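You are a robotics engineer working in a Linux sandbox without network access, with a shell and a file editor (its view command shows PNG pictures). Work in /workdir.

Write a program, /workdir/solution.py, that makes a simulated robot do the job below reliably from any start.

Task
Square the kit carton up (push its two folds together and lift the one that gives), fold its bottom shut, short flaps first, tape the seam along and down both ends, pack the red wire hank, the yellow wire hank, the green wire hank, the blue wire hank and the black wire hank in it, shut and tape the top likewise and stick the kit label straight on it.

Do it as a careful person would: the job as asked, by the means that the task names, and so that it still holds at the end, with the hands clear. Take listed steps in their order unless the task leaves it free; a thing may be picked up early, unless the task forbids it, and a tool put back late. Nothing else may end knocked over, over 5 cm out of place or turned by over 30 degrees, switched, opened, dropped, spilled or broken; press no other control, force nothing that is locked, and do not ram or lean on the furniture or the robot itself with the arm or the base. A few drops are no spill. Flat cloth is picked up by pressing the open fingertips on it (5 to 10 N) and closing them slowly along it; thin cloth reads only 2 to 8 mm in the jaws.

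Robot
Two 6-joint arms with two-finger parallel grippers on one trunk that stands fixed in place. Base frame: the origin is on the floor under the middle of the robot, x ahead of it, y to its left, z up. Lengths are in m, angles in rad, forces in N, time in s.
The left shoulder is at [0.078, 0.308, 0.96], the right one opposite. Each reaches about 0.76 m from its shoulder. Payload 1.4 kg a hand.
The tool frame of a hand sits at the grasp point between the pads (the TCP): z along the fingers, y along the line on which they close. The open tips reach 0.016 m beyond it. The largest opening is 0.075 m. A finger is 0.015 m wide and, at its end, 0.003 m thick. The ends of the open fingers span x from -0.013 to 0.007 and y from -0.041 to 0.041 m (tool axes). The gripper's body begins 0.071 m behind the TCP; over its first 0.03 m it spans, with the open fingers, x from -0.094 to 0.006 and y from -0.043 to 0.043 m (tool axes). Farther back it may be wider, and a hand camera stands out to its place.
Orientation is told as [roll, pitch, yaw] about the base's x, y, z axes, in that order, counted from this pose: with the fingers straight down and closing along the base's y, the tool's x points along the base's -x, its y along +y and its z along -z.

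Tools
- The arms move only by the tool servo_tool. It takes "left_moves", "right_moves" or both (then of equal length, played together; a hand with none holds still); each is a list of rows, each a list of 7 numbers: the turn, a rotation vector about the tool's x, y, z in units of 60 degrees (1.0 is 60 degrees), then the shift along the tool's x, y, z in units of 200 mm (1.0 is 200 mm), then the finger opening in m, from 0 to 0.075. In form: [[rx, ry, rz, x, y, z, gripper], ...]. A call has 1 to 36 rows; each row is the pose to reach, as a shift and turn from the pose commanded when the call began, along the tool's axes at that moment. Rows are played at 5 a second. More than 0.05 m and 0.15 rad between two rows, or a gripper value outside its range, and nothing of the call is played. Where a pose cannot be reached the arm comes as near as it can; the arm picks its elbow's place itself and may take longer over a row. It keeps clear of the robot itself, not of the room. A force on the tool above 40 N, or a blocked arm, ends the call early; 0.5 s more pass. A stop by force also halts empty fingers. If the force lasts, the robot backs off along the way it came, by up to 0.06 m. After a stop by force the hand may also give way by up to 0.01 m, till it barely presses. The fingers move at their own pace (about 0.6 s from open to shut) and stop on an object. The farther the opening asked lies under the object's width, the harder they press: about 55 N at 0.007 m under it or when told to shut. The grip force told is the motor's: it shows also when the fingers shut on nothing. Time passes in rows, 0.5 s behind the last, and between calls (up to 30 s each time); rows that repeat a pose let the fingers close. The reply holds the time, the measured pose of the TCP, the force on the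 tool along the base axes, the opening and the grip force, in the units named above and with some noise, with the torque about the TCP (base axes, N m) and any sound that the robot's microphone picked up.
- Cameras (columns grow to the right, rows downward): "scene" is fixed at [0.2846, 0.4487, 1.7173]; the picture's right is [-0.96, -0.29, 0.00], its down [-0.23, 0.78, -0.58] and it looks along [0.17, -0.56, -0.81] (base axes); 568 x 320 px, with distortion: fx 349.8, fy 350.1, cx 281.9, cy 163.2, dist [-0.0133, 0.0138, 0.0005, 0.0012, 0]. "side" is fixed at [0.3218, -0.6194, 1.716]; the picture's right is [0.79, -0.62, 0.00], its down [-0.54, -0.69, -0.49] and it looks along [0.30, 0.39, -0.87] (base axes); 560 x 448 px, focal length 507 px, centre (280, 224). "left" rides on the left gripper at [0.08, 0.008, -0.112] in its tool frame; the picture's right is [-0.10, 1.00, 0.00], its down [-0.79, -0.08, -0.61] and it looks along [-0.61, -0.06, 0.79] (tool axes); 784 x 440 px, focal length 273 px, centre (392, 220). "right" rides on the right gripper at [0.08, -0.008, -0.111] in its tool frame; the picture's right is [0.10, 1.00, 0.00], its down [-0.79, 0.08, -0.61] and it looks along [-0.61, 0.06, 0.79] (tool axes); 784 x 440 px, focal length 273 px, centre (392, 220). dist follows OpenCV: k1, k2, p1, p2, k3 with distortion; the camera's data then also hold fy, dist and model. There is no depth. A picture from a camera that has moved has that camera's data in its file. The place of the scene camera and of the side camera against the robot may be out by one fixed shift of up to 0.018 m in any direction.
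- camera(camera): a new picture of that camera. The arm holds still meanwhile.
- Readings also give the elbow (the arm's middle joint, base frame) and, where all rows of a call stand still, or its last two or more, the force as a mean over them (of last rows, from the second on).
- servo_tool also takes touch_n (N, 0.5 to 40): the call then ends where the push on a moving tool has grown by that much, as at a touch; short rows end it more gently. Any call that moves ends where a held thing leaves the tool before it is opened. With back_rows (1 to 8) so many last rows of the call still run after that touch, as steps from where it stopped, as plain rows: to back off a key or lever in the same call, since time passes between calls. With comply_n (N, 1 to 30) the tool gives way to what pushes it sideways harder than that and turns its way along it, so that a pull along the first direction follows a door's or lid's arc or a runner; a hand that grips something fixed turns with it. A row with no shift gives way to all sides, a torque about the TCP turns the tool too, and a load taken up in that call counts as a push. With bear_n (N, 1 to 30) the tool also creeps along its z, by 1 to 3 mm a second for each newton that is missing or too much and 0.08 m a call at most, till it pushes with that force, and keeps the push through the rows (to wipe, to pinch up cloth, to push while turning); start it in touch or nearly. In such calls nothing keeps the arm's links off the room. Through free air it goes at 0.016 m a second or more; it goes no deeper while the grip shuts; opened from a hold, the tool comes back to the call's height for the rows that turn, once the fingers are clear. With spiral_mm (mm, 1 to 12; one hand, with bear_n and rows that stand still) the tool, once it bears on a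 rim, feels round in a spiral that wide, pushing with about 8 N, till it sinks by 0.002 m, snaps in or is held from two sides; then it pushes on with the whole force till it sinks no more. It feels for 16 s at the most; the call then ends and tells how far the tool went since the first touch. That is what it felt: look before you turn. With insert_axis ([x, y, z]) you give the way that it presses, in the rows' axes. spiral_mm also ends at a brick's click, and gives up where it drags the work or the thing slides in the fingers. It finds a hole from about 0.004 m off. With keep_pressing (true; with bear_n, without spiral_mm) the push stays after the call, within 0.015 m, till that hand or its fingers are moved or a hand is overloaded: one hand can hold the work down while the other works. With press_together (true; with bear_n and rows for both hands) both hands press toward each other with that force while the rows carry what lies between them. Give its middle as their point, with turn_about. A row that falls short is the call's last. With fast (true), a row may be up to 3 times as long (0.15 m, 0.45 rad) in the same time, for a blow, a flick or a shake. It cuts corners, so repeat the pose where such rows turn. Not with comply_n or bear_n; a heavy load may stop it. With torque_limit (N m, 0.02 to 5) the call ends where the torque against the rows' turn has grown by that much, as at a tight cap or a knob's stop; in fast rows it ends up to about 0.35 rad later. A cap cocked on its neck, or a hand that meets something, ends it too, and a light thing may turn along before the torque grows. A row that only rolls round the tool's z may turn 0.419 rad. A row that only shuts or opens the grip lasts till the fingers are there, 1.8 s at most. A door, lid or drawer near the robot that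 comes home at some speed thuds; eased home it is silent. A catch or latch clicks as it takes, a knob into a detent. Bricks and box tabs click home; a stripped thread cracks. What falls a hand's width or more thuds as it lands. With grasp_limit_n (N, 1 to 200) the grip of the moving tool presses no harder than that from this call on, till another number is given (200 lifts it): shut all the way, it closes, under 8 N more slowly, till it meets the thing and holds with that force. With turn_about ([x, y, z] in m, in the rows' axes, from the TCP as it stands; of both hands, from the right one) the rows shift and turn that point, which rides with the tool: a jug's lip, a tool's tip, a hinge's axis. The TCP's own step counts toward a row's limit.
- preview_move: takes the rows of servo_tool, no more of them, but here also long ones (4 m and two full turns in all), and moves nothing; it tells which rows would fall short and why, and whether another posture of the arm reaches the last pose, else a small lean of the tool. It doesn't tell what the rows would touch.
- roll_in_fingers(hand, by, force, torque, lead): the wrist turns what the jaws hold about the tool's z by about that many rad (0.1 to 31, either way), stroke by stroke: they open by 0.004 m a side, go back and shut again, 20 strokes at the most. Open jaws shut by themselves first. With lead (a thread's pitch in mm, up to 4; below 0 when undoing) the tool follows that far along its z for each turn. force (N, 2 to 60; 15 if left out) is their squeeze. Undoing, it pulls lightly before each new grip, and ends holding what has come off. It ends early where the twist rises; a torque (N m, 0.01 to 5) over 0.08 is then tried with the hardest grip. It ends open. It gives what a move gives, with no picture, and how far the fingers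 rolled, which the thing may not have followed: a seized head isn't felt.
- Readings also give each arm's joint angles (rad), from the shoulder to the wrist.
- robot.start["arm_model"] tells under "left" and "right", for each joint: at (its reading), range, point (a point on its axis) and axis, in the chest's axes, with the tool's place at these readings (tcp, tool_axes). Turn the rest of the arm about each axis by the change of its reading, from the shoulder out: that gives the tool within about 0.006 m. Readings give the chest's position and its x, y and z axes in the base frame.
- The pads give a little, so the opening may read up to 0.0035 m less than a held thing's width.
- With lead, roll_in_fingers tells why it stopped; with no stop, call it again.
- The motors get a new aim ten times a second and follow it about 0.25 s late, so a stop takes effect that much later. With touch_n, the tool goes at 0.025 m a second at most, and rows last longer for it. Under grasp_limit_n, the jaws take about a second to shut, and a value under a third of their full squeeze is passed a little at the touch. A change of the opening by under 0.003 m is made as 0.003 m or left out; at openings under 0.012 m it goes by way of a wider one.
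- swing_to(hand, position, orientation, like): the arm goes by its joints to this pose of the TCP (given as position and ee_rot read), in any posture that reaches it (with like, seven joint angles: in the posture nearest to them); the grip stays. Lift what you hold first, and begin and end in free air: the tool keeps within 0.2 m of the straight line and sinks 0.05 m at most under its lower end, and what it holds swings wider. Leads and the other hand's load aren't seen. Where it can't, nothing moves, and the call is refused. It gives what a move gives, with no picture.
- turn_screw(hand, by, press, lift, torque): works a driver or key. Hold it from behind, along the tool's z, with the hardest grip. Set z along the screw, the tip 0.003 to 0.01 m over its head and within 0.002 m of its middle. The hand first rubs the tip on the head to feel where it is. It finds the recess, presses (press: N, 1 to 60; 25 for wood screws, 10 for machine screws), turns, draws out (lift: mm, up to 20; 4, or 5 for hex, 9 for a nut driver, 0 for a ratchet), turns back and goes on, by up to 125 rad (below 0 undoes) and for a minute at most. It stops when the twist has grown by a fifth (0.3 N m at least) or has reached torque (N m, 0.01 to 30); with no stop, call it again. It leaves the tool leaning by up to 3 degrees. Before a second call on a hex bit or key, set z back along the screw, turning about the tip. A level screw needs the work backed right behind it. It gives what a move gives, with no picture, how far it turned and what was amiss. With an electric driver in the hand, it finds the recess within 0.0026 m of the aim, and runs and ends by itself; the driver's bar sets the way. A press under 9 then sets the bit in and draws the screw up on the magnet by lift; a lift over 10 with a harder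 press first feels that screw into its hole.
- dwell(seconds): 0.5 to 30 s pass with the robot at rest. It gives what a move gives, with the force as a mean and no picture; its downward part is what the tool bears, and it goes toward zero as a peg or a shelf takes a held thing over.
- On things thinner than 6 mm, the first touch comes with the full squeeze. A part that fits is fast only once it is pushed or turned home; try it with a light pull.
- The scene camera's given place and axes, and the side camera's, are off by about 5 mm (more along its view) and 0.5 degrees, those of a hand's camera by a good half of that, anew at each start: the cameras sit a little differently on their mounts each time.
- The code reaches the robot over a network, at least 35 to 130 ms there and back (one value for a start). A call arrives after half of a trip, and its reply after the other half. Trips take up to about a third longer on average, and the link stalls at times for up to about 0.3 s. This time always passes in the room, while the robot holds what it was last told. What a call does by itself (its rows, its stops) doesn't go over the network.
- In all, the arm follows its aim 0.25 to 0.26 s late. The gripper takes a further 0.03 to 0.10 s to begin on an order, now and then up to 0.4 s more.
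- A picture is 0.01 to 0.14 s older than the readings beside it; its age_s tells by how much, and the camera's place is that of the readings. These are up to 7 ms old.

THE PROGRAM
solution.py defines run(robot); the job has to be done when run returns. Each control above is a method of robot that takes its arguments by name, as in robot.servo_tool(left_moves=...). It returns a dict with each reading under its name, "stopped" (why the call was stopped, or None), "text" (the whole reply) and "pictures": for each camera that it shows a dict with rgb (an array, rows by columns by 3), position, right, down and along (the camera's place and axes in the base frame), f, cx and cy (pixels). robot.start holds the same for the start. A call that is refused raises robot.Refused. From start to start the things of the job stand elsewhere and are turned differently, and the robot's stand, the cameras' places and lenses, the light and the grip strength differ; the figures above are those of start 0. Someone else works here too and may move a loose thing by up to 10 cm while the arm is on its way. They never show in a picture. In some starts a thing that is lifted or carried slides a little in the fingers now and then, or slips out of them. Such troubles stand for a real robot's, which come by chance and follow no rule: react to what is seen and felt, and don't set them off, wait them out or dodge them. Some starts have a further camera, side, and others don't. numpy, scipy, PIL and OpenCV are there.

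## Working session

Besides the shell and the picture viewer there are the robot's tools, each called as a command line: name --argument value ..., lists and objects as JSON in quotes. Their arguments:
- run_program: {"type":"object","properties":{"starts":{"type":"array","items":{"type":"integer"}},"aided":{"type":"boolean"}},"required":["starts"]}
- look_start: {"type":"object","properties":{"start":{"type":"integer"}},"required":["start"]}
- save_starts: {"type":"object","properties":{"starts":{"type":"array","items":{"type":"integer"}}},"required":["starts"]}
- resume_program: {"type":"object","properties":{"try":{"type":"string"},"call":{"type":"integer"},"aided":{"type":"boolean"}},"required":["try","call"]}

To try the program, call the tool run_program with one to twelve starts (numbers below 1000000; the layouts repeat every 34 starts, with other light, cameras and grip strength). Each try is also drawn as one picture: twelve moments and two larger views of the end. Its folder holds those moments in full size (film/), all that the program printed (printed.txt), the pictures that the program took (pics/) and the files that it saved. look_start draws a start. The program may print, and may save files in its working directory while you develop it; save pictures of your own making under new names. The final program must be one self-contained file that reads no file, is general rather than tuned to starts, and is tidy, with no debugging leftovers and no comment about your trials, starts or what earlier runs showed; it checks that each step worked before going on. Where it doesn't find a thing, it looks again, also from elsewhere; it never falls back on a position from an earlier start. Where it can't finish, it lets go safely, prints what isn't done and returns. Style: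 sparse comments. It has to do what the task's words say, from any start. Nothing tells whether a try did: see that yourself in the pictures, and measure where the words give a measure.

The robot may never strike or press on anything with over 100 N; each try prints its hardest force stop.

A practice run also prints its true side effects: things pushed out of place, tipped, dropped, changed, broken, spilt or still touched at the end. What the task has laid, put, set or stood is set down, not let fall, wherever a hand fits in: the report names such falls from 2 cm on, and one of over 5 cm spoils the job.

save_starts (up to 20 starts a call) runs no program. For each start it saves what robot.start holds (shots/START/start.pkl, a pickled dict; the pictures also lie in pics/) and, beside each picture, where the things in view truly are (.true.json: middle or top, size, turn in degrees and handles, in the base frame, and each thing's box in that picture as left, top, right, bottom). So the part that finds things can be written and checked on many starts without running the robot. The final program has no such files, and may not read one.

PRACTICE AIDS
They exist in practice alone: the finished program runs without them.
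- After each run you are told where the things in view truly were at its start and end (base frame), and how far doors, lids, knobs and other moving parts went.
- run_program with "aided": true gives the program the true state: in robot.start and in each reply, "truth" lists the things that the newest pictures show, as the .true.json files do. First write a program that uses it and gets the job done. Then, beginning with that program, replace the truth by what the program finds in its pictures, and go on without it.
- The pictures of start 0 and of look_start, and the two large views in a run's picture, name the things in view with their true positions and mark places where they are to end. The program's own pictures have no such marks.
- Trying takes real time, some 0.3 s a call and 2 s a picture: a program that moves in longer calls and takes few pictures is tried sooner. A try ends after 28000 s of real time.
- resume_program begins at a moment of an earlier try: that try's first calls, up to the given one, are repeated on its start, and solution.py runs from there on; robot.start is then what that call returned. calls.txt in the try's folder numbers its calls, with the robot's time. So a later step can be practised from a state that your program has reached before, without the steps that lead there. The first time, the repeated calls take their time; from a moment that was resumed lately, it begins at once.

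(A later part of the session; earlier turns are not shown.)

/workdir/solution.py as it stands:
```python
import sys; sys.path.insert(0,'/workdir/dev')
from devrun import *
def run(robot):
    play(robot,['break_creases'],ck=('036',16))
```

```bash
cd /workdir; ls; ls runs | tail -5; wc -l dev/*.py; cat dev/kin.py dev/motion.py
```

```text
dev
out
pics
runs
shots
solution.py
start0
040_start20
040_start3
040_start7
041_start20
042_start20
   38 dev/ba_gun.py
   18 dev/devrun.py
   46 dev/dry.py
   24 dev/fit.py
   54 dev/geo.py
   12 dev/gunx.py
  115 dev/harness.py
  110 dev/job.py
   15 dev/jq.py
  119 dev/kin.py
   11 dev/ls.py
  166 dev/motion.py
   22 dev/ortho.py
   26 dev/sheet.py
   12 dev/t1.py
   11 dev/t2.py
   10 dev/t3.py
   29 dev/t4.py
   14 dev/t5.py
   17 dev/t6.py
   11 dev/t7.py
   28 dev/t8.py
  908 total
import numpy as np
from scipy.spatial.transform import Rotation

X, Y, Z = np.eye(3)
DOWN = np.diag([-1.0, 1.0, -1.0])
TABLE = 0.74
SIDES = {'left': 1, 'right': -1}
UPPER, FORE, FORE_BEND, WRIST = 0.264, 0.25224, 0.24017, 0.074
WRIST_TO_TCP = np.array([0.044, 0.0, 0.1663])
Q_LOW = np.array([-2.58, -1.536, 0.035, -1.536, -1.536, -2.06])
Q_HIGH = np.array([2.58, 2.059, 3.054, 1.536, 1.536, 2.06])


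def vec(*a):
    return np.array(a, float)


def norm(v):
    return float(np.linalg.norm(v))


def unit(v):
    return np.asarray(v, float) / (norm(v) + 1e-12)


def wrap(a):
    return (a + np.pi) % (2 * np.pi) - np.pi


def turn(axis, angle):
    x, y, z = unit(axis)
    k = np.array([[0, -z, y], [z, 0, -x], [-y, x, 0]])
    return np.eye(3) + np.sin(angle) * k + (1 - np.cos(angle)) * k @ k


def exp_rot(rv):
    return turn(rv, norm(rv))


def log_rot(R):
    return Rotation.from_matrix(R).as_rotvec()


def from_rpy(rpy):
    return Rotation.from_euler('xyz', rpy).as_matrix() @ DOWN


def to_rpy(R):
    return Rotation.from_matrix(R @ DOWN).as_euler('xyz')


def tool_axes(z, y=None, x=None):
    z = unit(z)
    if y is None:
        y = np.cross(z, x)
    y = unit(y - z * np.dot(y, z))
    return np.column_stack([np.cross(y, z), y, z])


def joints_read(side, reading):
    q = np.delete(np.array(reading, float), 2)
    q[4] -= np.pi / 2
    return q * vec(-1, 1, 1, 1, -1, -1) if side == 'left' else q


def joints_told(side, q):
    q = q * vec(-1, 1, 1, 1, -1, -1) if side == 'left' else np.array(q)
    q[4] += np.pi / 2
    return np.insert(q, 2, 0.0).tolist()


def chain(side, q):
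    """Shoulder, elbow, two wrist points, the TCP and the tool's axes."""
    out = vec(np.cos(q[0]), np.sin(q[0]), 0)
    pts = [vec(0.06, 0.3 * SIDES[side], 0.96) + 0.02 * out]
    pitch = q[1] + q[2] + q[3]
    for length, a in ((UPPER, q[1]), (FORE, q[1] + q[2] - FORE_BEND), (WRIST, pitch)):
        pts.append(pts[-1] + length * (np.sin(a) * out + np.cos(a) * Z))
    R = turn(Z, q[0]) @ turn(Y, pitch) @ turn(X, q[4]) @ turn(Z, q[5])
    return pts + [pts[-1] + R @ WRIST_TO_TCP], R


def ik(side, p, R):
    """Joint angles and their least distance from a limit (below 0: out of reach)."""
    w = p - R @ WRIST_TO_TCP - vec(0.06, 0.3 * SIDES[side], 0.96)
    yaw = np.arctan2(w[1], w[0])
    M = turn(Z, -yaw) @ R
    pitch = np.arctan2(M[0, 2], M[2, 2]) % (2 * np.pi)
    r = np.hypot(w[0], w[1]) - 0.02 - WRIST * np.sin(pitch)
    h = w[2] - WRIST * np.cos(pitch)
    d = np.hypot(r, h)
    bend = np.arccos(np.clip((d * d - UPPER ** 2 - FORE ** 2) / (2 * UPPER * FORE), -1, 1))
    q1 = np.arctan2(r, h) - np.arctan2(FORE * np.sin(bend), UPPER + FORE * np.cos(bend))
    q2 = bend + FORE_BEND
    q = vec(yaw, q1, q2, wrap(pitch - q1 - q2), -np.arcsin(np.clip(M[1, 2], -1, 1)),
            np.arctan2(M[1, 0], M[1, 1]))
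    return q, min((q - Q_LOW).min(), (Q_HIGH - q).min(), 8 * (UPPER + FORE - d))


def eased(side, p, R, most=0.45, spare=0.03):
    """R, pitched outward just as far as the arm needs to reach p."""
    across = np.cross(Z, p - vec(0.06, 0.3 * SIDES[side], 0))
    best, best_margin = R, ik(side, p, R)[1]
    for angle in np.arange(0.02, most, 0.02):
        if best_margin >= spare:
            break
        pitched = turn(across, -angle) @ R
        margin = ik(side, p, pitched)[1]
        if margin > best_margin + 0.005:
            best, best_margin = pitched, margin
    return best


def jacobian(side, q):
    pts, R = chain(side, q)
    across = vec(-np.sin(q[0]), np.cos(q[0]), 0)
    axes = [Z, across, across, across, (R @ turn(Z, -q[5]))[:, 0], R[:, 2]]
    pivots = [vec(0.06, 0.3 * SIDES[side], 0), *pts[:4], pts[3]]
    return np.array([[*np.cross(a, pts[4] - c), *a] for a, c in zip(axes, pivots)]).T
from kin import *

DRY_FRICTION = vec(0.006, -0.004, 0.019, 0.020, 0.0175, 0.017)
LOAD_FRICTION = vec(0, 0.08, 0, 0.09, 0.07, 0)
BIAS = vec(0, -0.001, -0.004, 0, 0, 0)
STIFFNESS = vec(80, 80, 80, 10, 10, 10)
OPEN = 0.075


class Failed(Exception):
    pass


class Hand:
    """One arm: its goal (p, R, g), the joint command that makes up for friction and load, and the readings."""

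    def __init__(self, side, reply):
        self.side = side
        self.g = OPEN
        self.weight = None
        self.read(reply)
        self.resync()
        self.exact = True

    def read(self, reply):
        s = self.side
        self.pos = np.array(reply[s + '_position'], float)
        self.rot = from_rpy(reply[s + '_ee_rot'])
        self.q = ik(s, self.pos, self.rot)[0]
        self.force = np.array(reply.get(s + '_mean force', reply[s + '_wrist_force']), float)
        self.opening = reply[s + '_opening']

    def resync(self):
        self.p, self.R = self.pos, self.rot
        self.goal, self.command = self.q.copy(), self.q.copy()
        self.slack, self.push = np.zeros((2, 6))
        self.exact = False

    def friction(self, q):
        """How far each joint stays behind its command."""
        middle = chain(self.side, q)[1] @ vec(-0.034, 0, -0.106)
        levers = jacobian(self.side, q).T @ np.r_[Z, np.cross(middle, Z)]
        return DRY_FRICTION + LOAD_FRICTION * np.abs(levers) * (1.2 if self.weight else 1)

    def sag(self, q, push=None):
        """Joint offsets that carry what the hand holds and give a push at the TCP."""
        wrench = np.zeros(6)
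        if self.weight:
            newtons, centre = self.weight
            wrench += np.r_[newtons * Z, np.cross(chain(self.side, q)[1] @ centre, newtons * Z)]
        if push is not None:
            wrench[:len(push)] += push
        return jacobian(self.side, q).T @ wrench / STIFFNESS + BIAS


def blend(a, b, t):
    return (a[0] + (b[0] - a[0]) * t, a[1] @ exp_rot(log_rot(a[1].T @ b[1]) * t), b[2], a[3] + (b[3] - a[3]) * t)


def tcp(side, q):
    pts, R = chain(side, q)
    return pts[4], R


class Rig:
    def __init__(self, robot):
        self.robot = robot
        self.left, self.right = Hand('left', robot.start), Hand('right', robot.start)

    def call(self, name, **args):
        reply = getattr(self.robot, name)(**args)
        if 'left_position' in reply:
            self.left.read(reply)
            self.right.read(reply)
        return reply

    def picture(self, camera):
        return self.call('camera', camera=camera)['pictures'][camera]

    def play(self, plans, **options):
        """plans: {hand: [(joint command, opening), ...]}. True if all of it was played."""
        rows = {h: [] for h in plans}
        last = {h: h.command for h in plans}
        for i in range(len(next(iter(plans.values())))):
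            aim = {h: np.clip(plan[i][0], Q_LOW + 0.01, Q_HIGH - 0.01) for h, plan in plans.items()}
            ends = [(tcp(h.side, last[h]), tcp(h.side, aim[h])) for h in plans]
            n = int(max(max(norm(b[0] - a[0]) / 0.046, norm(log_rot(a[1].T @ b[1])) / 0.14) for a, b in ends)) + 1
            for h in plans:
                rows[h] += [(last[h] + (aim[h] - last[h]) * (k + 1) / n, plans[h][i][1]) for k in range(n)]
            last = aim
        total = len(next(iter(rows.values())))
        size = int(np.ceil(total / np.ceil(total / 36)))
        for first in range(0, total, size):
            moves = {}
            for h in plans:
                p0, R0 = tcp(h.side, h.command)
                poses = [(*tcp(h.side, q), g) for q, g in rows[h][first:first + size]]
                moves[h.side + '_moves'] = [[*(log_rot(R0.T @ R) * 3 / np.pi).tolist(), *(R0.T @ (p - p0) * 5).tolist(),
                                             float(g)] for p, R, g in poses]
            reply = self.call('servo_tool', **moves, **options)
            for h in plans:
                h.command, h.g = rows[h][first:first + size][-1]
            if reply['stopped'] or 'out of reach' in reply['text']:
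                for h in plans:
                    h.resync()
                return False
        return True

    def move(self, paths, step=0.03, swing=0.12, hold=1, push=None, **options):
        """paths: {hand: [(p, R, g[, push]), ...]}, played together; None keeps a value."""
        poses = {h: [(h.p, h.R, h.g, h.push)] for h in paths}
        for i in range(max(map(len, paths.values()))):
            legs = {}
            for h, path in paths.items():
                a = poses[h][-1]
                b = path[i] if i < len(path) else a
                force = b[3] if len(b) > 3 else (push or {}).get(h)
                wrench = np.zeros(6) if force is None else np.r_[force, np.zeros(6 - len(force))]
                legs[h] = a, (*(old if new is None else new for old, new in zip(a[:3], b)), wrench)
            n = max(max(norm(b[0] - a[0]) / step, norm(log_rot(a[1].T @ b[1])) / swing) for a, b in legs.values())
            n = max(1, int(np.ceil(n - 1e-6)))
            for h, (a, b) in legs.items():
                poses[h] += [blend(a, b, (k + 1) / n) for k in range(n)]
        poses = {h: [(p, eased(h.side, p, R), *rest) for p, R, *rest in v] for h, v in poses.items()}
        solved = {h: [ik(h.side, *pose[:2]) for pose in v[1:]] for h, v in poses.items()}
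        for h, v in solved.items():
            worst = int(np.argmin([margin for q, margin in v]))
            if v[worst][1] < -0.03:
                raise Failed(f'the {h.side} hand cannot reach {poses[h][worst + 1][0].round(3)} {v[worst][0].round(2)}')
        plans = {}
        for h, v in solved.items():
            plans[h] = []
            for (q, margin), (p, R, g, wrench) in zip(v, poses[h][1:]):
                friction = h.friction(q)
                h.slack = np.clip(h.slack + 6 * (q - h.goal), -friction, friction)
                h.goal, h.p, h.R, h.push = q, p, R, wrench
                plans[h].append((q + h.slack + h.sag(q, wrench), g))
            plans[h] += plans[h][-1:] * hold
        return self.play(plans, **options)

    def go(self, hand, p=None, R=None, g=None, push=None, **options):
        return self.move({hand: [(None if p is None else np.array(p, float), R, g)]}, push={hand: push}, **options)

    def settle(self, *hands, tol=0.003, tries=2):
        """In free air, correct the command till the readings meet the goal."""
        for h in hands:
            if not h.exact:
                self.swing(h, h.p, h.R)
        for _ in range(tries):
            plans = {}
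            for h in hands:
                if norm(h.pos - h.p) > tol or norm(log_rot(h.rot.T @ h.R)) > 8 * tol:
                    miss, friction = h.goal - h.q, 0.9 * h.friction(h.goal)
                    lag = h.command - h.q - h.sag(h.goal)
                    h.slack = np.where(miss > 0.003, np.maximum(lag, friction), np.where(miss < -0.003, np.minimum(lag, -friction), h.slack))
                    plans[h] = [(h.goal + h.slack + h.sag(h.goal), h.g)] * 2
            if not plans:
                return
            self.play(plans)

    def swing(self, hand, p, R):
        reply = self.call('swing_to', hand=hand.side, position=[float(v) for v in p], orientation=to_rpy(R).tolist())
        hand.resync()
        if not reply['stopped']:
            hand.p, hand.R, hand.exact = np.array(p, float), R, True
            hand.goal = hand.command = ik(hand.side, hand.p, R)[0]
```

```bash
cd /workdir; cat dev/job.py dev/devrun.py dev/harness.py dev/mk.sh dev/lg.sh
```

```text
from motion import *

LONG, WIDE, HIGH, FLAP, BOARD = 0.2, 0.14, 0.091, 0.07, 0.0035
TIP = vec(-0.003, 0, 0.016)
rad = np.radians


def az(degrees):
    return vec(np.cos(rad(degrees)), np.sin(rad(degrees)), 0)


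def leaning(toward, degrees):
    """Finger direction: down, tipped toward a level direction."""
    return toward * np.sin(rad(degrees)) - Z * np.cos(rad(degrees))


def tip(p, R, g=None, push=None, finger=0):
    """Waypoint with the fingertips' middle at p, or the tip of the finger on that side of the tool's y."""
    return p - R @ (TIP + finger * (g or 0) / 2 * Y), R, g, push


def tip_of(hand, finger=0):
    return hand.pos + hand.rot @ (TIP + finger * hand.opening / 2 * Y)


class Job:
    def __init__(self, rig, eyes):
        self.rig, self.eyes = rig, eyes
        self.left, self.right = rig.left, rig.right

    def land(self, goals):
        """Lower the fingertips till they bear on what lies at about these points."""
        self.rig.move({h: [tip(p + 0.02 * Z, R, g)] for h, (p, R, g) in goals.items()})
        depth = {h: 0.002 for h in goals}
        while depth:
            self.rig.move({h: [tip(goals[h][0] - d * Z, *goals[h][1:])] for h, d in depth.items()}, step=0.004)
            depth = {h: d + 0.005 for h, d in depth.items() if h.pos[2] - h.p[2] < 0.006 and d < 0.014}

    def squeeze_open(self, g=0.011):
        """Push the folds together and lift the raised one. The rear finger on the table sets the height of the other."""
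        rig, L, R = self.rig, self.left, self.right
        c, u = self.eyes.flat()
        v = np.cross(Z, u)
        stop = tool_axes(leaning(u, 23) + 0.2 * v, y=-u) @ turn(Z, -0.1)
        ram = tool_axes(leaning(-u, 25) + 0.2 * v, y=-u) @ turn(Z, 0.1)
        a, b = c - 0.116 * u, c + (0.256 + g / 2) * u + 0.003 * Z
        if L.p[2] > TABLE + 0.1:
            rig.move({L: [tip(a + 0.1 * Z, stop, 0)], R: [tip(b + 0.1 * Z, ram, g)]})
        self.land({L: (a, stop, 0), R: (b, ram, g)})
        low, r0 = L.pos[2], R.pos
        span = lambda: (tip_of(R, 1) - tip_of(L)) @ u
        l0 = L.pos
        for _ in range(8):
            before = span()
            l0 = l0 + u * ((L.pos - l0) @ u + np.clip(before - 0.335, 0.006, 0.02))
            rig.move({L: [(l0, stop, 0, 4 * u - 3 * Z)], R: [(r0, ram, g, -4 * Z)]}, step=0.008)
            if before - span() < 0.003 and span() < 0.348:
                break
        l0, r0 = vec(*L.pos[:2], low), vec(*R.pos[:2], r0[2])
        fold, corner = tip_of(L), tip_of(R, 1)
        anchor = lambda force: (l0, stop, 0, force * u - 6 * Z)
        arc = lambda angle: WIDE * (np.cos(rad(angle)) * u + np.sin(rad(angle)) * Z - u)
        rig.move({L: [anchor(8)], R: [(r0, ram, g, -8 * u - 4 * Z)]})
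        flat = span()
        print('span', flat)
        for force, angle in ((15, 0), (20, 2), (21, 6), (20, 10), (14, 18), (8, 27)):
            rig.move({L: [anchor(force)], R: [(r0 + arc(angle), ram, g, -force * u)]})
            print('span', span())
            if span() < flat - 0.016 and angle < 3:
                break
        opened = angle > 20 and span() < flat - 0.011
        if opened:
            path = (40, 55, 70, 85, 70, 55, 42)
            rig.move({L: [anchor(2)] * 7, R: [(r0 + arc(t), ram, g, -u * (4 if t == 40 else 1)) for t in path]})
            self.held = u, corner - WIDE * u, anchor(1)
            return True
        rig.move({L: [anchor(5), anchor(0)], R: [(r0 + arc(min(angle, 5)), ram, g, -5 * u), (r0, ram, g)]}, step=0.015)
        rig.move({L: [(l0 - 0.008 * u + 0.01 * Z, stop, 0), (l0 - 0.015 * u + 0.03 * Z, stop, 0)],
                  R: [(r0 + 0.012 * u + 0.004 * Z, ram, g), (r0 + 0.025 * u + 0.03 * Z, ram, g)]}, step=0.01)
        return False

    def open_up(self):
        if not any(self.squeeze_open(g) for g in (0.011, 0.008, 0.014, 0.011, 0.005, 0.016)):
            raise Failed('the carton does not open')

    def break_creases(self, most=160):
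        """Lay the tube over the other way, so that it springs back to square."""
        rig, L, R = self.rig, self.left, self.right
        u, hinge, anchor = self.held
        v, g = np.cross(Z, u), 0.05
        corner = lambda t: vec(*hinge[:2], TABLE + 2 * BOARD) + WIDE * (np.cos(rad(t)) * u + np.sin(rad(t)) * Z)

        def cap(t, back, up=0.0, lean=30, push=None):
            return tip(corner(t) - back * u + up * Z, tool_axes(leaning(-u, lean) + 0.2 * v, y=-u), g, push, 1)
        l0, stop = anchor[:2]
        fold = l0 + stop @ TIP
        stop = turn(v, -rad(14)) @ stop
        rig.move({L: [tip(fold, stop, 0, -5 * Z)], R: [(R.p + 0.03 * u, None, None), cap(40, -0.01, 0.04), cap(40, 0.006, 0.035)]})
        rig.settle(R)
        rig.move({R: [cap(28, 0.02)]}, step=0.02)
        rig.move({R: [cap(32, 0.055), cap(42, 0.058), cap(55, 0.056), cap(70, 0.052), cap(85, 0.046, push=-2 * u),
                      cap(97, 0.044, push=-2 * u - 5 * Z), cap(99, 0.044, push=-13 * Z)]}, step=0.02)
        rig.move({L: [tip(fold - 0.02 * u + 0.015 * Z, stop), tip(fold - 0.1 * u + 0.16 * Z, stop), tip(fold - 0.2 * u + 0.2 * Z, stop)]})
        rig.move({R: [cap(110, 0.044, lean=25, push=-9 * Z), cap(120, 0.044, lean=15, push=-6 * Z)]}, step=0.02)
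        for most in (132, 144, 156):
            rig.move({R: [cap(t, 0.044, lean=3, push=-3 * Z) for t in (130, most)]}, step=0.02)
            rig.call('dwell', seconds=8)
            rig.move({R: [cap(t, 0.044, lean=3, push=-4 * Z) for t in (130, 115, 100, 90, 80)] + [cap(75, 0.044, 0.02, lean=3)]})
            self.eyes.note('scene')
            rig.move({R: [cap(80, 0.044, -0.002, lean=3, push=-3 * Z), cap(95, 0.044, lean=3, push=-10 * Z), cap(110, 0.044, lean=3, push=-8 * Z)]}, step=0.02)
from harness import *
from job import *
class Truth:
    def __init__(s,log,rig): s.log,s.rig=log,rig
    def note(s,*cams): looks(s.rig,*(cams or ('left','right')))
    def flat(s):
        looks(s.rig,'scene'); c,u,v=carton_truth(s.log); return c,u
    def lying(s):
        c,u=s.flat(); return c,u,wall(s.log)
    def box(s):
        looks(s.rig,'scene'); c,a,w,F=walls(s.log); return c,a,wall(s.log)
def play(robot,steps,ck=None,eyes=Truth):
    log,rig,extra=begin(robot,ck); job=Job(rig,eyes(log,rig)); vars(job).update(extra)
    for st in steps:
        print('==',st); name,*args=st if isinstance(st,tuple) else (st,)
        (name(job,*args) if callable(name) else getattr(job,name)(*args))
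        save(log,rig,**{k:v for k,v in vars(job).items() if k not in('rig','eyes','left','right')})
    return job
"""Development only: logging, checkpoints."""
import pickle,time,os,glob,json
from motion import *
np.set_printoptions(precision=3,suppress=True,linewidth=200)
STD={'stopped','text','time_s','chest position','chest axes','truth','pictures','taken'}
def short(n): return ''.join(w[0] for w in n.replace('kit carton ','').replace('back','Kack').split()).upper()
def truth_line(tr):
    out=[];ang=[]
    for t in tr or []:
        if t['name']=='kit carton': out.append(f"C{t['centre']} yaw{t.get('yaw')} tilt{t.get('tilt')}")
        elif 'now' in t: ang.append(f"{short(t['name'])}={t['now']:.0f}") if abs(t['now'])>=0.5 and short(t['name']) not in('KW',) else 0
    return ' '.join(out+sorted(ang))
class Log:
    def __init__(s,robot,n=0):
        s.r=robot;s.start=robot.start;s.Refused=robot.Refused;s.n=n;s.truth=robot.start.get('truth');s.last='';s.rig=None;s.quiet=False
        s.f=open('replies.pkl','wb')
    def __getattr__(s,name):
        def f(**k):
            t=time.time(); s.n+=1
            try: r=getattr(s.r,name)(**k)
            except s.Refused as e:
                print(f'#{s.n} {name} REFUSED',e); raise
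            pickle.dump((s.n,name,k,{a:b for a,b in r.items() if a!='pictures'},s.rig and {h:dict(vars(getattr(s.rig,h))) for h in SIDES}),s.f); s.f.flush()
            if r.get('truth'): s.truth=r['truth']
            if name=='camera':
                p=r['pictures'][k['camera']]
                import cv2
                cv2.imwrite(f"c{s.n:03d}_{k['camera']}.jpg",p['rgb'][:,:,::-1],[1,97])
                pickle.dump({a:b for a,b in p.items() if a!='rgb'},open(f"c{s.n:03d}_{k['camera']}.pkl",'wb'))
                print(f"#{s.n} cam {k['camera']} ({time.time()-t:.1f}s)"); return r
            o=f"#{s.n} t{r.get('time_s')} "+('' if name=='servo_tool' else name)
            for h in SIDES:
                if h+'_moves' in k or k.get('hand')==h or name=='dwell':
                    if h+'_position' not in r: continue
                    o+=f" {h[0].upper()}{np.array(r[h+'_position'])}{np.array(r[h+'_ee_rot']).round(2)} F{np.array(r.get(h+'_mean force',r[h+'_wrist_force'])).round()} o{r[h+'_opening']}"
                    H=s.rig and getattr(s.rig,h)
                    if H and h+'_moves' in k:
                        P,R=H.p,H.R
                        o+=f" e{((np.array(r[h+'_position'])-P)*1000).round().astype(int)}{np.degrees(log_rot(from_rpy(r[h+'_ee_rot'])@R.T)).round().astype(int)}"
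            ex={a:b for a,b in r.items() if a not in STD and not a.startswith(('left_','right_')) and 'joints allow' not in a and a!='stops so far'}
            if r.get('stopped'): o+=f" STOP {r['stopped']}"
            if ex: o+=f" {ex}"
            tl=truth_line(r.get('truth'))
            if tl!=s.last: o+='\n      '+tl; s.last=tl
            import re
            print(re.sub(r'(?<=\S) +(?=[\d\]-])',' ',o).replace('[ ','['),flush=True); return r
        return f
def T(log,name):
    return [t for t in log.truth if t['name']==name]
def save(log,rig,**extra):
    d={h:vars(getattr(rig,h)) for h in SIDES}
    pickle.dump((log.n,d,extra),open(f'ck{log.n}.pkl','wb')); print('CHECKPOINT',log.n)
def begin(robot,ck=None):
    import sys; sys.stdout=open('log.txt','w',buffering=1)
    log=Log(robot); rig=Rig(log); log.rig=rig; extra={}
    if ck:
        log.n,d,extra=pickle.load(open(glob.glob(f'/workdir/runs/{ck[0]}*/ck{ck[1]}.pkl')[0],'rb'))
        for h in SIDES:
            H=getattr(rig,h); vars(H).update({'exact':False,**d[h]})
    return log,rig,extra
def look_pose(side,target,along,dist,right=None):
    """tool pose whose camera looks along `along` at target (target seen in upper part of the picture)."""
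    z=unit(along); R=tool_axes(z,y=np.cross(z,-X) if right is None else right)
    return np.array(target)-R@vec(0.08,0,-0.112)-dist*z,R
def view(side,target,az,el,dist,tilt=0.3,rolls=np.linspace(-3.1,3.1,32)):
    """camera at azimuth az, elevation el (deg) from the target"""
    az,el=np.radians([az,el]); d=-vec(np.cos(el)*np.cos(az),np.cos(el)*np.sin(az),np.sin(el))
    best=None
    for r in rolls:
        R=tool_axes(d,y=np.cross(d,Z+0.01*X))@turn(Z,r)@turn(Y,tilt)
        p=np.array(target)-d*dist-R@vec(0.08,0,-0.112)
        low=min((p+R@vec(*c))[2] for c in [(0,.04,.016),(0,-.04,.016),(-.094,.045,-.07),(-.094,-.045,-.07),(.1,0,-.11)])
        m=ik(side,p,R)[1]-0.05*abs(R[:,1]@Y-1)
        if best is None or min(m,0.3)+min(0,low-0.82)*5>best[0]: best=(min(m,0.3)+min(0,low-0.82)*5,p,R,low)
    return best

def carton_truth(log):
    t=T(log,'kit carton')[0]; a=np.radians(t['yaw']); u=vec(np.cos(a),np.sin(a),0)
    return vec(*t['centre'][:2],TABLE),u,np.cross(Z,u)
def wall(log):
    for t in log.truth or []:
        if t['name'] in('kit carton left wall','kit carton right wall'): return t['now']
        if t['name']=='kit carton back wall': return 180-t['now']
    return -1
TIP=vec(-0.003,0,0.016)
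def tip(p,R,g=None): return (np.array(p)-R@TIP,R,g)
def rad(a): return np.radians(a)
def looks(rig,*names):
    for n in names: rig.picture(n)
def margins(side,poses):
    out=[]
    for p in poses:
        q,m=ik(side,p[0],p[1]); out.append((round(m,2),round(chain(side,q)[0][2][0],2)))
    return ' '.join(f'{a}/{b}' for a,b in out)
def st(log,rig=None):
    t=T(log,'kit carton inside'); print('   inside',t and t[0])
def az(a): return vec(np.cos(rad(a)),np.sin(rad(a)),0)
def ori(kx,ky,yaw): return tool_axes(vec(kx,ky,-1),x=-az(yaw))
def inside(log,z=0.8975):
    t=T(log,'kit carton inside')[0]; s=az(t['yaw']); s=s if s[0]+s[1]>0 else -s
    return vec(*t['top'][:2],z),s,np.cross(Z,s)
def arc(H,inn,a,r=0.052): return H+r*(Z*np.cos(rad(a))+inn*np.sin(rad(a)))+0.006*(-inn*np.cos(rad(a))+Z*np.sin(rad(a)))
def mix(a,keys,vals): return [np.interp(a,keys,v) for v in zip(*vals)]
def walls(log):
    """centre of the rim and, for each flap, the middle of its hinge and its inward normal"""
    t=T(log,'kit carton')[0]; c,s,w=inside(log); th=rad(wall(log)); u=az(t['yaw']); f=vec(*t['centre'][:2],c[2])
    n=unit((c-f)*vec(1,1,0)); n=np.cross(Z,u)*np.sign(np.cross(Z,u)@n); side=u*np.cos(th)+n*np.sin(th)
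    m=f+0.07*side; k=np.cross(Z,side); k=k*np.sign(k@s)
    return m,s,w,{'near':(m-0.1*s,k),'far':(m+0.1*s,-k),'left':(m+0.07*side*np.sign(side@w),-w),'right':(m-0.07*side*np.sign(side@w),w)}

def folder(c,inn,half,a,lean,f=0,out=0,up=0,r=0.054,g=0.055):
    n=inn*np.cos(rad(a))-Z*np.sin(rad(a))
    R=tool_axes(inn*np.sin(rad(lean))-Z*np.cos(rad(lean)),x=-inn)
    p=c-half*inn+r*(Z*np.cos(rad(a))+inn*np.sin(rad(a)))-0.006*n-out*inn+up*Z
    return (*tip(p,R,g),f*n)
#!/bin/bash
# mk.sh RUN CALL "steps" (RUN = s: from the start of that start number); extra code on stdin if 4th arg is -
cd /workdir
{ echo "import sys; sys.path.insert(0,'/workdir/dev')"; echo "from devrun import *"
  [ "$4" = - ] && cat
  echo "def run(robot):"
  if [ "$1" = s ]; then echo "    play(robot,[$3])"; else echo "    play(robot,[$3],ck=('$1',$2))"; fi; } > solution.py
python dev/dry.py $1 $2 2>&1 | tail -${N:-12}
#!/bin/bash
cd /workdir; d=$(ls -d runs/${2:-}* | tail -1); echo $d; cat $d/log.txt | sed 's/ o0.0 / /g; s/{.stops so far.*//; s/STOP stopped in row/STOP/; s/\([^0-9]\)0\.\([0-9]\)/\1.\2/g; s/\. / /g; s/\.\]/]/g; s/the force on the tool passed its limit/force/; s/the arm was blocked.*/blocked/' | cut -c1-${1:-190} | head -${H:-70}
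```

```bash
cd /workdir; cat dev/dry.py dev/geo.py dev/gunx.py dev/sheet.py dev/ortho.py; cat shots/20/pics/000_scene.true.json | head -c 3500; ls shots/20/pics
```

```text
"""dry.py RUN CALL : plays solution.py on an ideal robot from that moment; tells reach and clearance."""
import sys,os,glob,pickle,runpy,builtins
sys.path.insert(0,'/workdir/dev')
from geo import *
import motion,harness
def replies(run):
    f=open(glob.glob(f'/workdir/runs/{run}*')[0]+'/replies.pkl','rb')
    while True:
        try: yield pickle.load(f)
        except EOFError: return
state={}; rs=[]
if sys.argv[1]=='s':
    import json
    state=pickle.load(open(f'/workdir/shots/{sys.argv[2]}/start.pkl','rb')); state['truth']=[t for f in glob.glob(f'/workdir/shots/{sys.argv[2]}/pics/*.true.json') for t in json.load(open(f))['things']]
else: rs=[r for r in replies(sys.argv[1]) if r[0]<=int(sys.argv[2])]
for r in rs: state.update({k:v for k,v in r[3].items() if v is not None and 'mean' not in k and 'reach' not in k})
out=sys.stdout; rig0=[None]; poses=[]
class Fake:
    class Refused(Exception): pass
    start=dict(state,stopped=None,text='')
    def __getattr__(s,name):
        def f(**k):
            r=dict(s.start)
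            if name=='camera': r['pictures']={k['camera']:{'rgb':np.zeros((8,8,3),'u1')}}; return r
            for h in(rig0[0].left,rig0[0].right) if rig0[0] else ():
                r[h.side+'_position']=h.p.tolist(); r[h.side+'_ee_rot']=to_rpy(h.R).tolist()
            return r
        return f
old=motion.Rig.move
def move(self,paths,**k):
    rig0[0]=self; cur={h:(h.p,h.R,h.g) for h in(self.left,self.right)}; worst=9; wm={}
    for i in range(max(map(len,paths.values()))):
        nxt={h:tuple(o if n is None else n for o,n in zip(cur[h],paths[h][i][:3])) if h in paths and i<len(paths[h]) else cur[h] for h in cur}
        for t in(.33,.66,1):
            b={h:motion.blend((*cur[h],0),(*nxt[h],0),t)[:3] for h in cur}
            worst=min(worst,gap(*[hand_pts(h.side,*b[h]) for h in cur]))
            for h in paths: wm[h.side[0]]=min(wm.get(h.side[0],9),round(ik(h.side,*b[h][:2])[1],2))
        cur=nxt
    poses.append({h.side:cur[h] for h in cur})
    import traceback; ln=[f.lineno for f in traceback.extract_stack() if 'solution' in f.filename or 'job' in f.filename][-1]
    if worst<0.035 or min(wm.values())<0.1: print(len(poses)-1,'line',ln,'gap',round(worst,3),{a:float(b) for a,b in wm.items()},file=out)
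    return old(self,paths,**k)
motion.Rig.move=move
os.makedirs('/tmp/dry',exist_ok=True); os.chdir('/tmp/dry')
try: runpy.run_path('/workdir/solution.py')['run'](Fake()); print('dry run ok',file=out)
finally: pickle.dump(poses,open('/tmp/dry/poses.pkl','wb'))
"""Development only: rough shapes for clearance checks and drawings."""
from harness import *
from scipy.spatial import cKDTree
import cv2
def boxpts(lo,hi,d=0.008):
    g=[np.linspace(a,b,max(2,int((b-a)/d)+2)) for a,b in zip(lo,hi)]
    P=np.stack(np.meshgrid(*g,indexing='ij'),-1).reshape(-1,3)
    return P[((np.abs(P-lo)<1e-9)|(np.abs(P-hi)<1e-9)).any(1)]
def cyl(a,b,r,d=0.01):
    a,b=np.array(a,float),np.array(b,float); R=tool_axes(b-a,y=vec(.3,.5,.81))
    ang=np.linspace(0,6.283,max(6,int(6.283*r/d)),endpoint=False)
    ring=(R[:,:2]@np.array([np.cos(ang),np.sin(ang)])).T
    return np.vstack([a+(b-a)*t+r*ring for t in np.linspace(0,1,int(norm(b-a)/d)+2)]+[e+r*k*ring for e in(a,b) for k in(.1,.55)])
def fingers(g):
    out=[]
    for z in np.linspace(0.016,-0.071,12):
        k=(0.016-z)/0.087; th=0.003+0.025*k; xl=-0.011-0.07*k
        for s in(-1,1):
            for x in np.linspace(xl,0.006,int((0.006-xl)/0.008)+2):
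                out+=[(x,s*g/2,z),(x,s*min(g/2+th,max(0.043,g/2+0.003)),z)]
    return np.array(out)
BODY=np.vstack([boxpts(vec(-.094,-.045,-.10),vec(.006,.045,-.071)),cyl((-.044,0,-.1),(-.044,0,-.195),.031),
   boxpts(vec(.065,-.022,-.14),vec(.105,.022,-.10)),cyl((-.02,0,-.15),(.07,0,-.135),.01)])
def hand_pts(side,p,R,g=0,arm=True,finger=True):
    P=[p+BODY@R.T]+([p+fingers(g or 0)@R.T] if finger else [])
    if arm:
        q,m=ik(side,p,R); pts,_=chain(side,q); ax=(R@turn(Z,-q[5]))[:,0]
        P+=[cyl(pts[3]-0.035*ax,pts[3]+0.05*ax,.031,.015),cyl(pts[3],pts[2],.032,.015),cyl(pts[2],pts[1],.032,.02),cyl(pts[1],pts[0],.035,.02)]
    return np.vstack(P)
def gap(A,B): return float(cKDTree(A).query(B)[0].min())
def quad(a,u,v,d=0.008):
    return np.array([a+u*i+v*j for i in np.linspace(0,1,int(norm(u)/d)+2) for j in np.linspace(0,1,int(norm(v)/d)+2)])
def carton_pts(c,s,short=(0,0),long=(0,0),depth=0.16,up=Z,walls=True):
    w=np.cross(up,s); P=[]
    for e,a,b in zip((-1,1),short,long):
        if walls: P+=[quad(c+e*.1*s-.07*w,.14*w,-depth*up),quad(c+e*.07*w-.1*s,.2*s,-depth*up)]
        if a is not None: P.append(quad(c+e*.1*s-.068*w,.136*w,.07*(up*np.cos(rad(a))-e*s*np.sin(rad(a)))))
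        if b is not None: P.append(quad(c+e*.07*w-.098*s,.196*s,.07*(up*np.cos(rad(b))-e*w*np.sin(rad(b)))))
    return np.vstack(P)
def draw(rows,c,s=X,size=380,span=0.62,name='/workdir/out/g.png'):
    """rows: list of lists of point sets; three views each"""
    w=np.cross(Z,s); cols=[(60,120,190),(220,80,0),(0,0,220),(0,150,0),(120,120,120),(200,0,200)]; out=[]
    for sets in rows:
        ims=[]
        for a,b in((-Y,X),(s,Z),(-w,Z)):
            im=np.full((size,size,3),255,'u1')
            for P,col in zip(sets,cols):
                uv=np.c_[(P-c)@a,-(P-c)@b]/span*size+size/2
                for x,y in uv.astype(int): cv2.circle(im,(x,y),1,col,-1)
            if b is Z: yy=int((c[2]-TABLE)/span*size+size/2); cv2.line(im,(0,yy),(size,yy),(0,0,0))
            cv2.rectangle(im,(0,0),(size-1,size-1),(0,0,0)); ims.append(im)
        out.append(np.vstack(ims))
    cv2.imwrite(name,np.hstack(out))
def az(a): return vec(np.cos(rad(a)),np.sin(rad(a)),0)
from harness import *
ROLLER=vec(.105,-.062,.028); GRIP=vec(-.095,-.026,.026)
f=np.radians(40); Rt=tool_axes(vec(np.sin(f),0,-np.cos(f)),y=Y)
def gun_axes(d,att):
    a=np.radians(att); e1=-np.cos(a)*Z-np.sin(a)*d; e2=np.sin(a)*Z-np.cos(a)*d
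    return np.column_stack([e1,e2,np.cross(e1,e2)])
def gun(log):
    t=[t for t in log.truth if 'tape' in t['name']]; print('   ',t); return t
def pose(roller,att=37,d=-X):
    G=gun_axes(d,att); return (roller+G@(GRIP-ROLLER),G@Rt,None)
def press(F,att=37,d=-X):
    return np.r_[F,np.cross(gun_axes(d,att)@(ROLLER-GRIP),F)]
import sys,cv2,numpy as np,glob,os
# sheet.py run cols scale n1 n2 ...   (hand pictures are turned upright)
run=sorted(glob.glob(f'/workdir/runs/{sys.argv[1]}*'))[-1]; cols=int(sys.argv[2]); sc=float(sys.argv[3])
sel=sys.argv[4:]
fs=sorted(glob.glob(run+'/c*.jpg'),key=lambda f:int(os.path.basename(f)[1:].split('_')[0]))
def ok(f):
    b=os.path.basename(f); n=int(b[1:].split('_')[0])
    cams=[s for s in sel if s.isalpha()]; nums=[s for s in sel if not s.isalpha()]
    if cams and not any(c in b for c in cams): return False
    if not nums: return True
    for s in nums:
        a=s.split('-')
        if int(a[0])<=n<=int(a[-1]): return True
ims=[]
for f in filter(ok,fs):
    im=cv2.imread(f)
    if 'left' in f or 'right' in f: im=im[::-1,::-1]
    m=np.percentile(im,97); im=(np.clip(im/max(m,60),0,1.1)**0.8*225).astype('u1')
    k=min(784/im.shape[1],440/im.shape[0])*sc
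    im=cv2.resize(im,None,fx=k,fy=k,interpolation=cv2.INTER_AREA if k<1 else cv2.INTER_CUBIC)
    cv2.putText(im,os.path.basename(f)[1:-4],(4,16),0,0.55,(0,255,255),1); ims.append(im)
H=max(i.shape[0] for i in ims);W=max(i.shape[1] for i in ims)
ims=[cv2.copyMakeBorder(i,0,H-i.shape[0],0,W-i.shape[1],0) for i in ims]
while len(ims)%cols: ims.append(ims[0]*0)
cv2.imwrite('/workdir/out/a.png',np.vstack([np.hstack(ims[i:i+cols]) for i in range(0,len(ims),cols)]))
print(run,len(ims))
import pickle,cv2,numpy as np,sys
def proj(p,P):
    d=P-p['position']; x=d@p['right']; y=d@p['down']; z=d@p['along']
    x=x/z;y=y/z
    if 'dist' in p:
        k1,k2,p1,p2,k3=p['dist']; r=x*x+y*y; g=1+k1*r+k2*r*r+k3*r**3
        x,y=x*g+2*p1*x*y+p2*(r+2*x*x), y*g+p1*(r+2*y*y)+2*p2*x*y
    return np.stack([p['cx']+p['f']*x,p['cy']+p.get('fy',p['f'])*y],-1),z
def ortho(p,z=0.745,x0=0.1,x1=0.95,y0=-0.85,y1=0.55,res=0.003):
    X,Y=np.meshgrid(np.arange(x1,x0,-res),np.arange(y1,y0,-res),indexing='ij')
    uv,zz=proj(p,np.stack([X,Y,np.full_like(X,z)],-1))
    uv[zz<0.01]=-10
    return cv2.remap(p['rgb'],uv[...,0].astype('f4'),uv[...,1].astype('f4'),cv2.INTER_CUBIC)
if __name__=='__main__':
  for k in range(3):
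    ims=[]
    for s in range(k*12,k*12+12):
        st=pickle.load(open(f'shots/{s%34}/start.pkl','rb'))
        im=ortho(st['pictures']['scene'],res=0.0025)[:,:,::-1].copy()
        cv2.putText(im,str(s),(5,25),0,0.8,(0,255,255),2)
        ims.append(im)
    cv2.imwrite(f'out/o{k}.png',np.vstack([np.hstack(ims[i:i+3]) for i in range(0,12,3)]))
{"time_s": 0.0, "things": [{"name": "kit carton", "centre": [0.497, -0.132, 0.742], "size": [0.2, 0.091, 0.004], "yaw": -83.0, "tilt": 0, "foot_top_z": [0.74, 0.743], "box": [242, 181, 310, 217]}, {"name": "wire hank", "centre": [0.654, -0.028, 0.753], "size": [0.05, 0.061, 0.026], "yaw": -131.0, "tilt": 0, "foot_top_z": [0.74, 0.766], "box": [228, 233, 254, 255]}, {"name": "kit carton inside", "top": [0.458, -0.137, 0.813], "size": [0.188, 0.128], "yaw": -83.0}, {"name": "wire hank", "centre": [0.385, 0.316, 0.753], "size": [0.054, 0.059, 0.026], "yaw": -86.0, "tilt": 0, "foot_top_z": [0.74, 0.766], "box": [432, 271, 456, 302]}, {"name": "wire hank", "centre": [0.45, 0.219, 0.753], "size": [0.065, 0.052, 0.026], "yaw": 1.0, "tilt": 0, "foot_top_z": [0.74, 0.766], "box": [372, 257, 395, 287]}, {"name": "wire hank", "centre": [0.305, -0.012, 0.753], "size": [0.048, 0.068, 0.026], "yaw": -104.0, "tilt": 0, "foot_top_z": [0.74, 0.766], "box": [344, 162, 370, 179]}, {"name": "wire hank", "centre": [0.444, 0.095, 0.753], "size": [0.065, 0.046, 0.026], "yaw": 32.0, "tilt": 0, "foot_top_z": [0.74, 0.766], "box": [336, 217, 360, 240]}, {"name": "kit label", "centre": [0.598, 0.134, 0.815], "size": [0.056, 0.09, 0.0], "yaw": -96.0, "tilt": 0, "foot_top_z": [0.814, 0.816], "box": [283, 251, 336, 297]}, {"name": "kit carton left bottom flap", "centre": [0.416, -0.112, 0.748], "handles": [[0.392, -0.137, 0.749]], "moves": "turns", "axis": [0.13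, -0.99, 0.03], "pivot": [0.452, -0.107, 0.748], "now": 0.0, "shut_open": [90.0, 0.0], "box": [269, 144, 326, 191]}, {"name": "kit carton front bottom flap", "centre": [0.416, -0.142, 0.742], "handles": [[0.385, -0.113, 0.742]], "moves": "turns", "axis": [-0.13, 0.99, 0.0], "pivot": [0.452, -0.137, 0.742], "now": 0.0, "shut_open": [90.0, 0.0], "box": [269, 143, 327, 191]}, {"name": "kit carton back bottom flap", "centre": [0.434, -0.281, 0.751], "handles": [[0.411, -0.316, 0.751]], "moves": "turns", "axis": [0.13, -0.99, 0.0], "pivot": [0.469, -0.276, 0.751], "now": 0.0, "shut_open": [90.0, 0.0], "box": [217, 106, 287, 158]}, {"name": "kit carton left wall", "centre": [0.493, -0.102, 0.748], "moves": "turns", "axis": [-0.99, -0.13, 0.0], "pivot": [0.502, -0.171, 0.749], "now": 2.0, "shut_open": [90.0, 0.0], "box": [244, 160, 309, 215]}, {"name": "kit carton right bottom flap", "centre": [0.442, -0.31, 0.744], "handles": [[0.412, -0.291, 0.743]], "moves": "turns", "axis": [-0.13, 0.99, -0.03], "pivot": [0.477, -0.306, 0.744], "now": -0.0, "shut_open": [90.0, 0.0]}, {"name": "kit carton back wall", "centre": [0.515, -0.27, 0.751], "moves": "turns", "axis": [-0.99, -0.13, 0.0], "pivot": [0.527, -0.37, 0.749], "now": 178.0, "shut_open": [90.0, 0.0], "box": [190, 119, 269, 181]}, {"name": "kit carton right wall", "centre": [0.518, -0.3, 0.744], "moves": "turns", "axis": [-0.99, -0.13, 0.0], "pivot": [0.51, -0.231, 0.743], "now": 2.0, "shut_open": [90.0, 0.0]}, {"name": "kit carton left top flap", "centre": [0.57, -0.092, 0.748], "handles": [[0.597, -0.088, 0.748]], "moves": "turns", "axis": [-0.13, 0.99, -0.03], "pivot": [0.534, -0.096, 0.748], "now": 0.0, "shut_open": [90.0, 0.0], "box": [224, 181, 284, 234]}]}000_left.json
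000_left.png
000_left.true.json
000_right.json
000_right.png
000_right.true.json
000_scene.json
000_scene.png
000_scene.true.json
000_side.json
000_side.png
000_side.true.json
```

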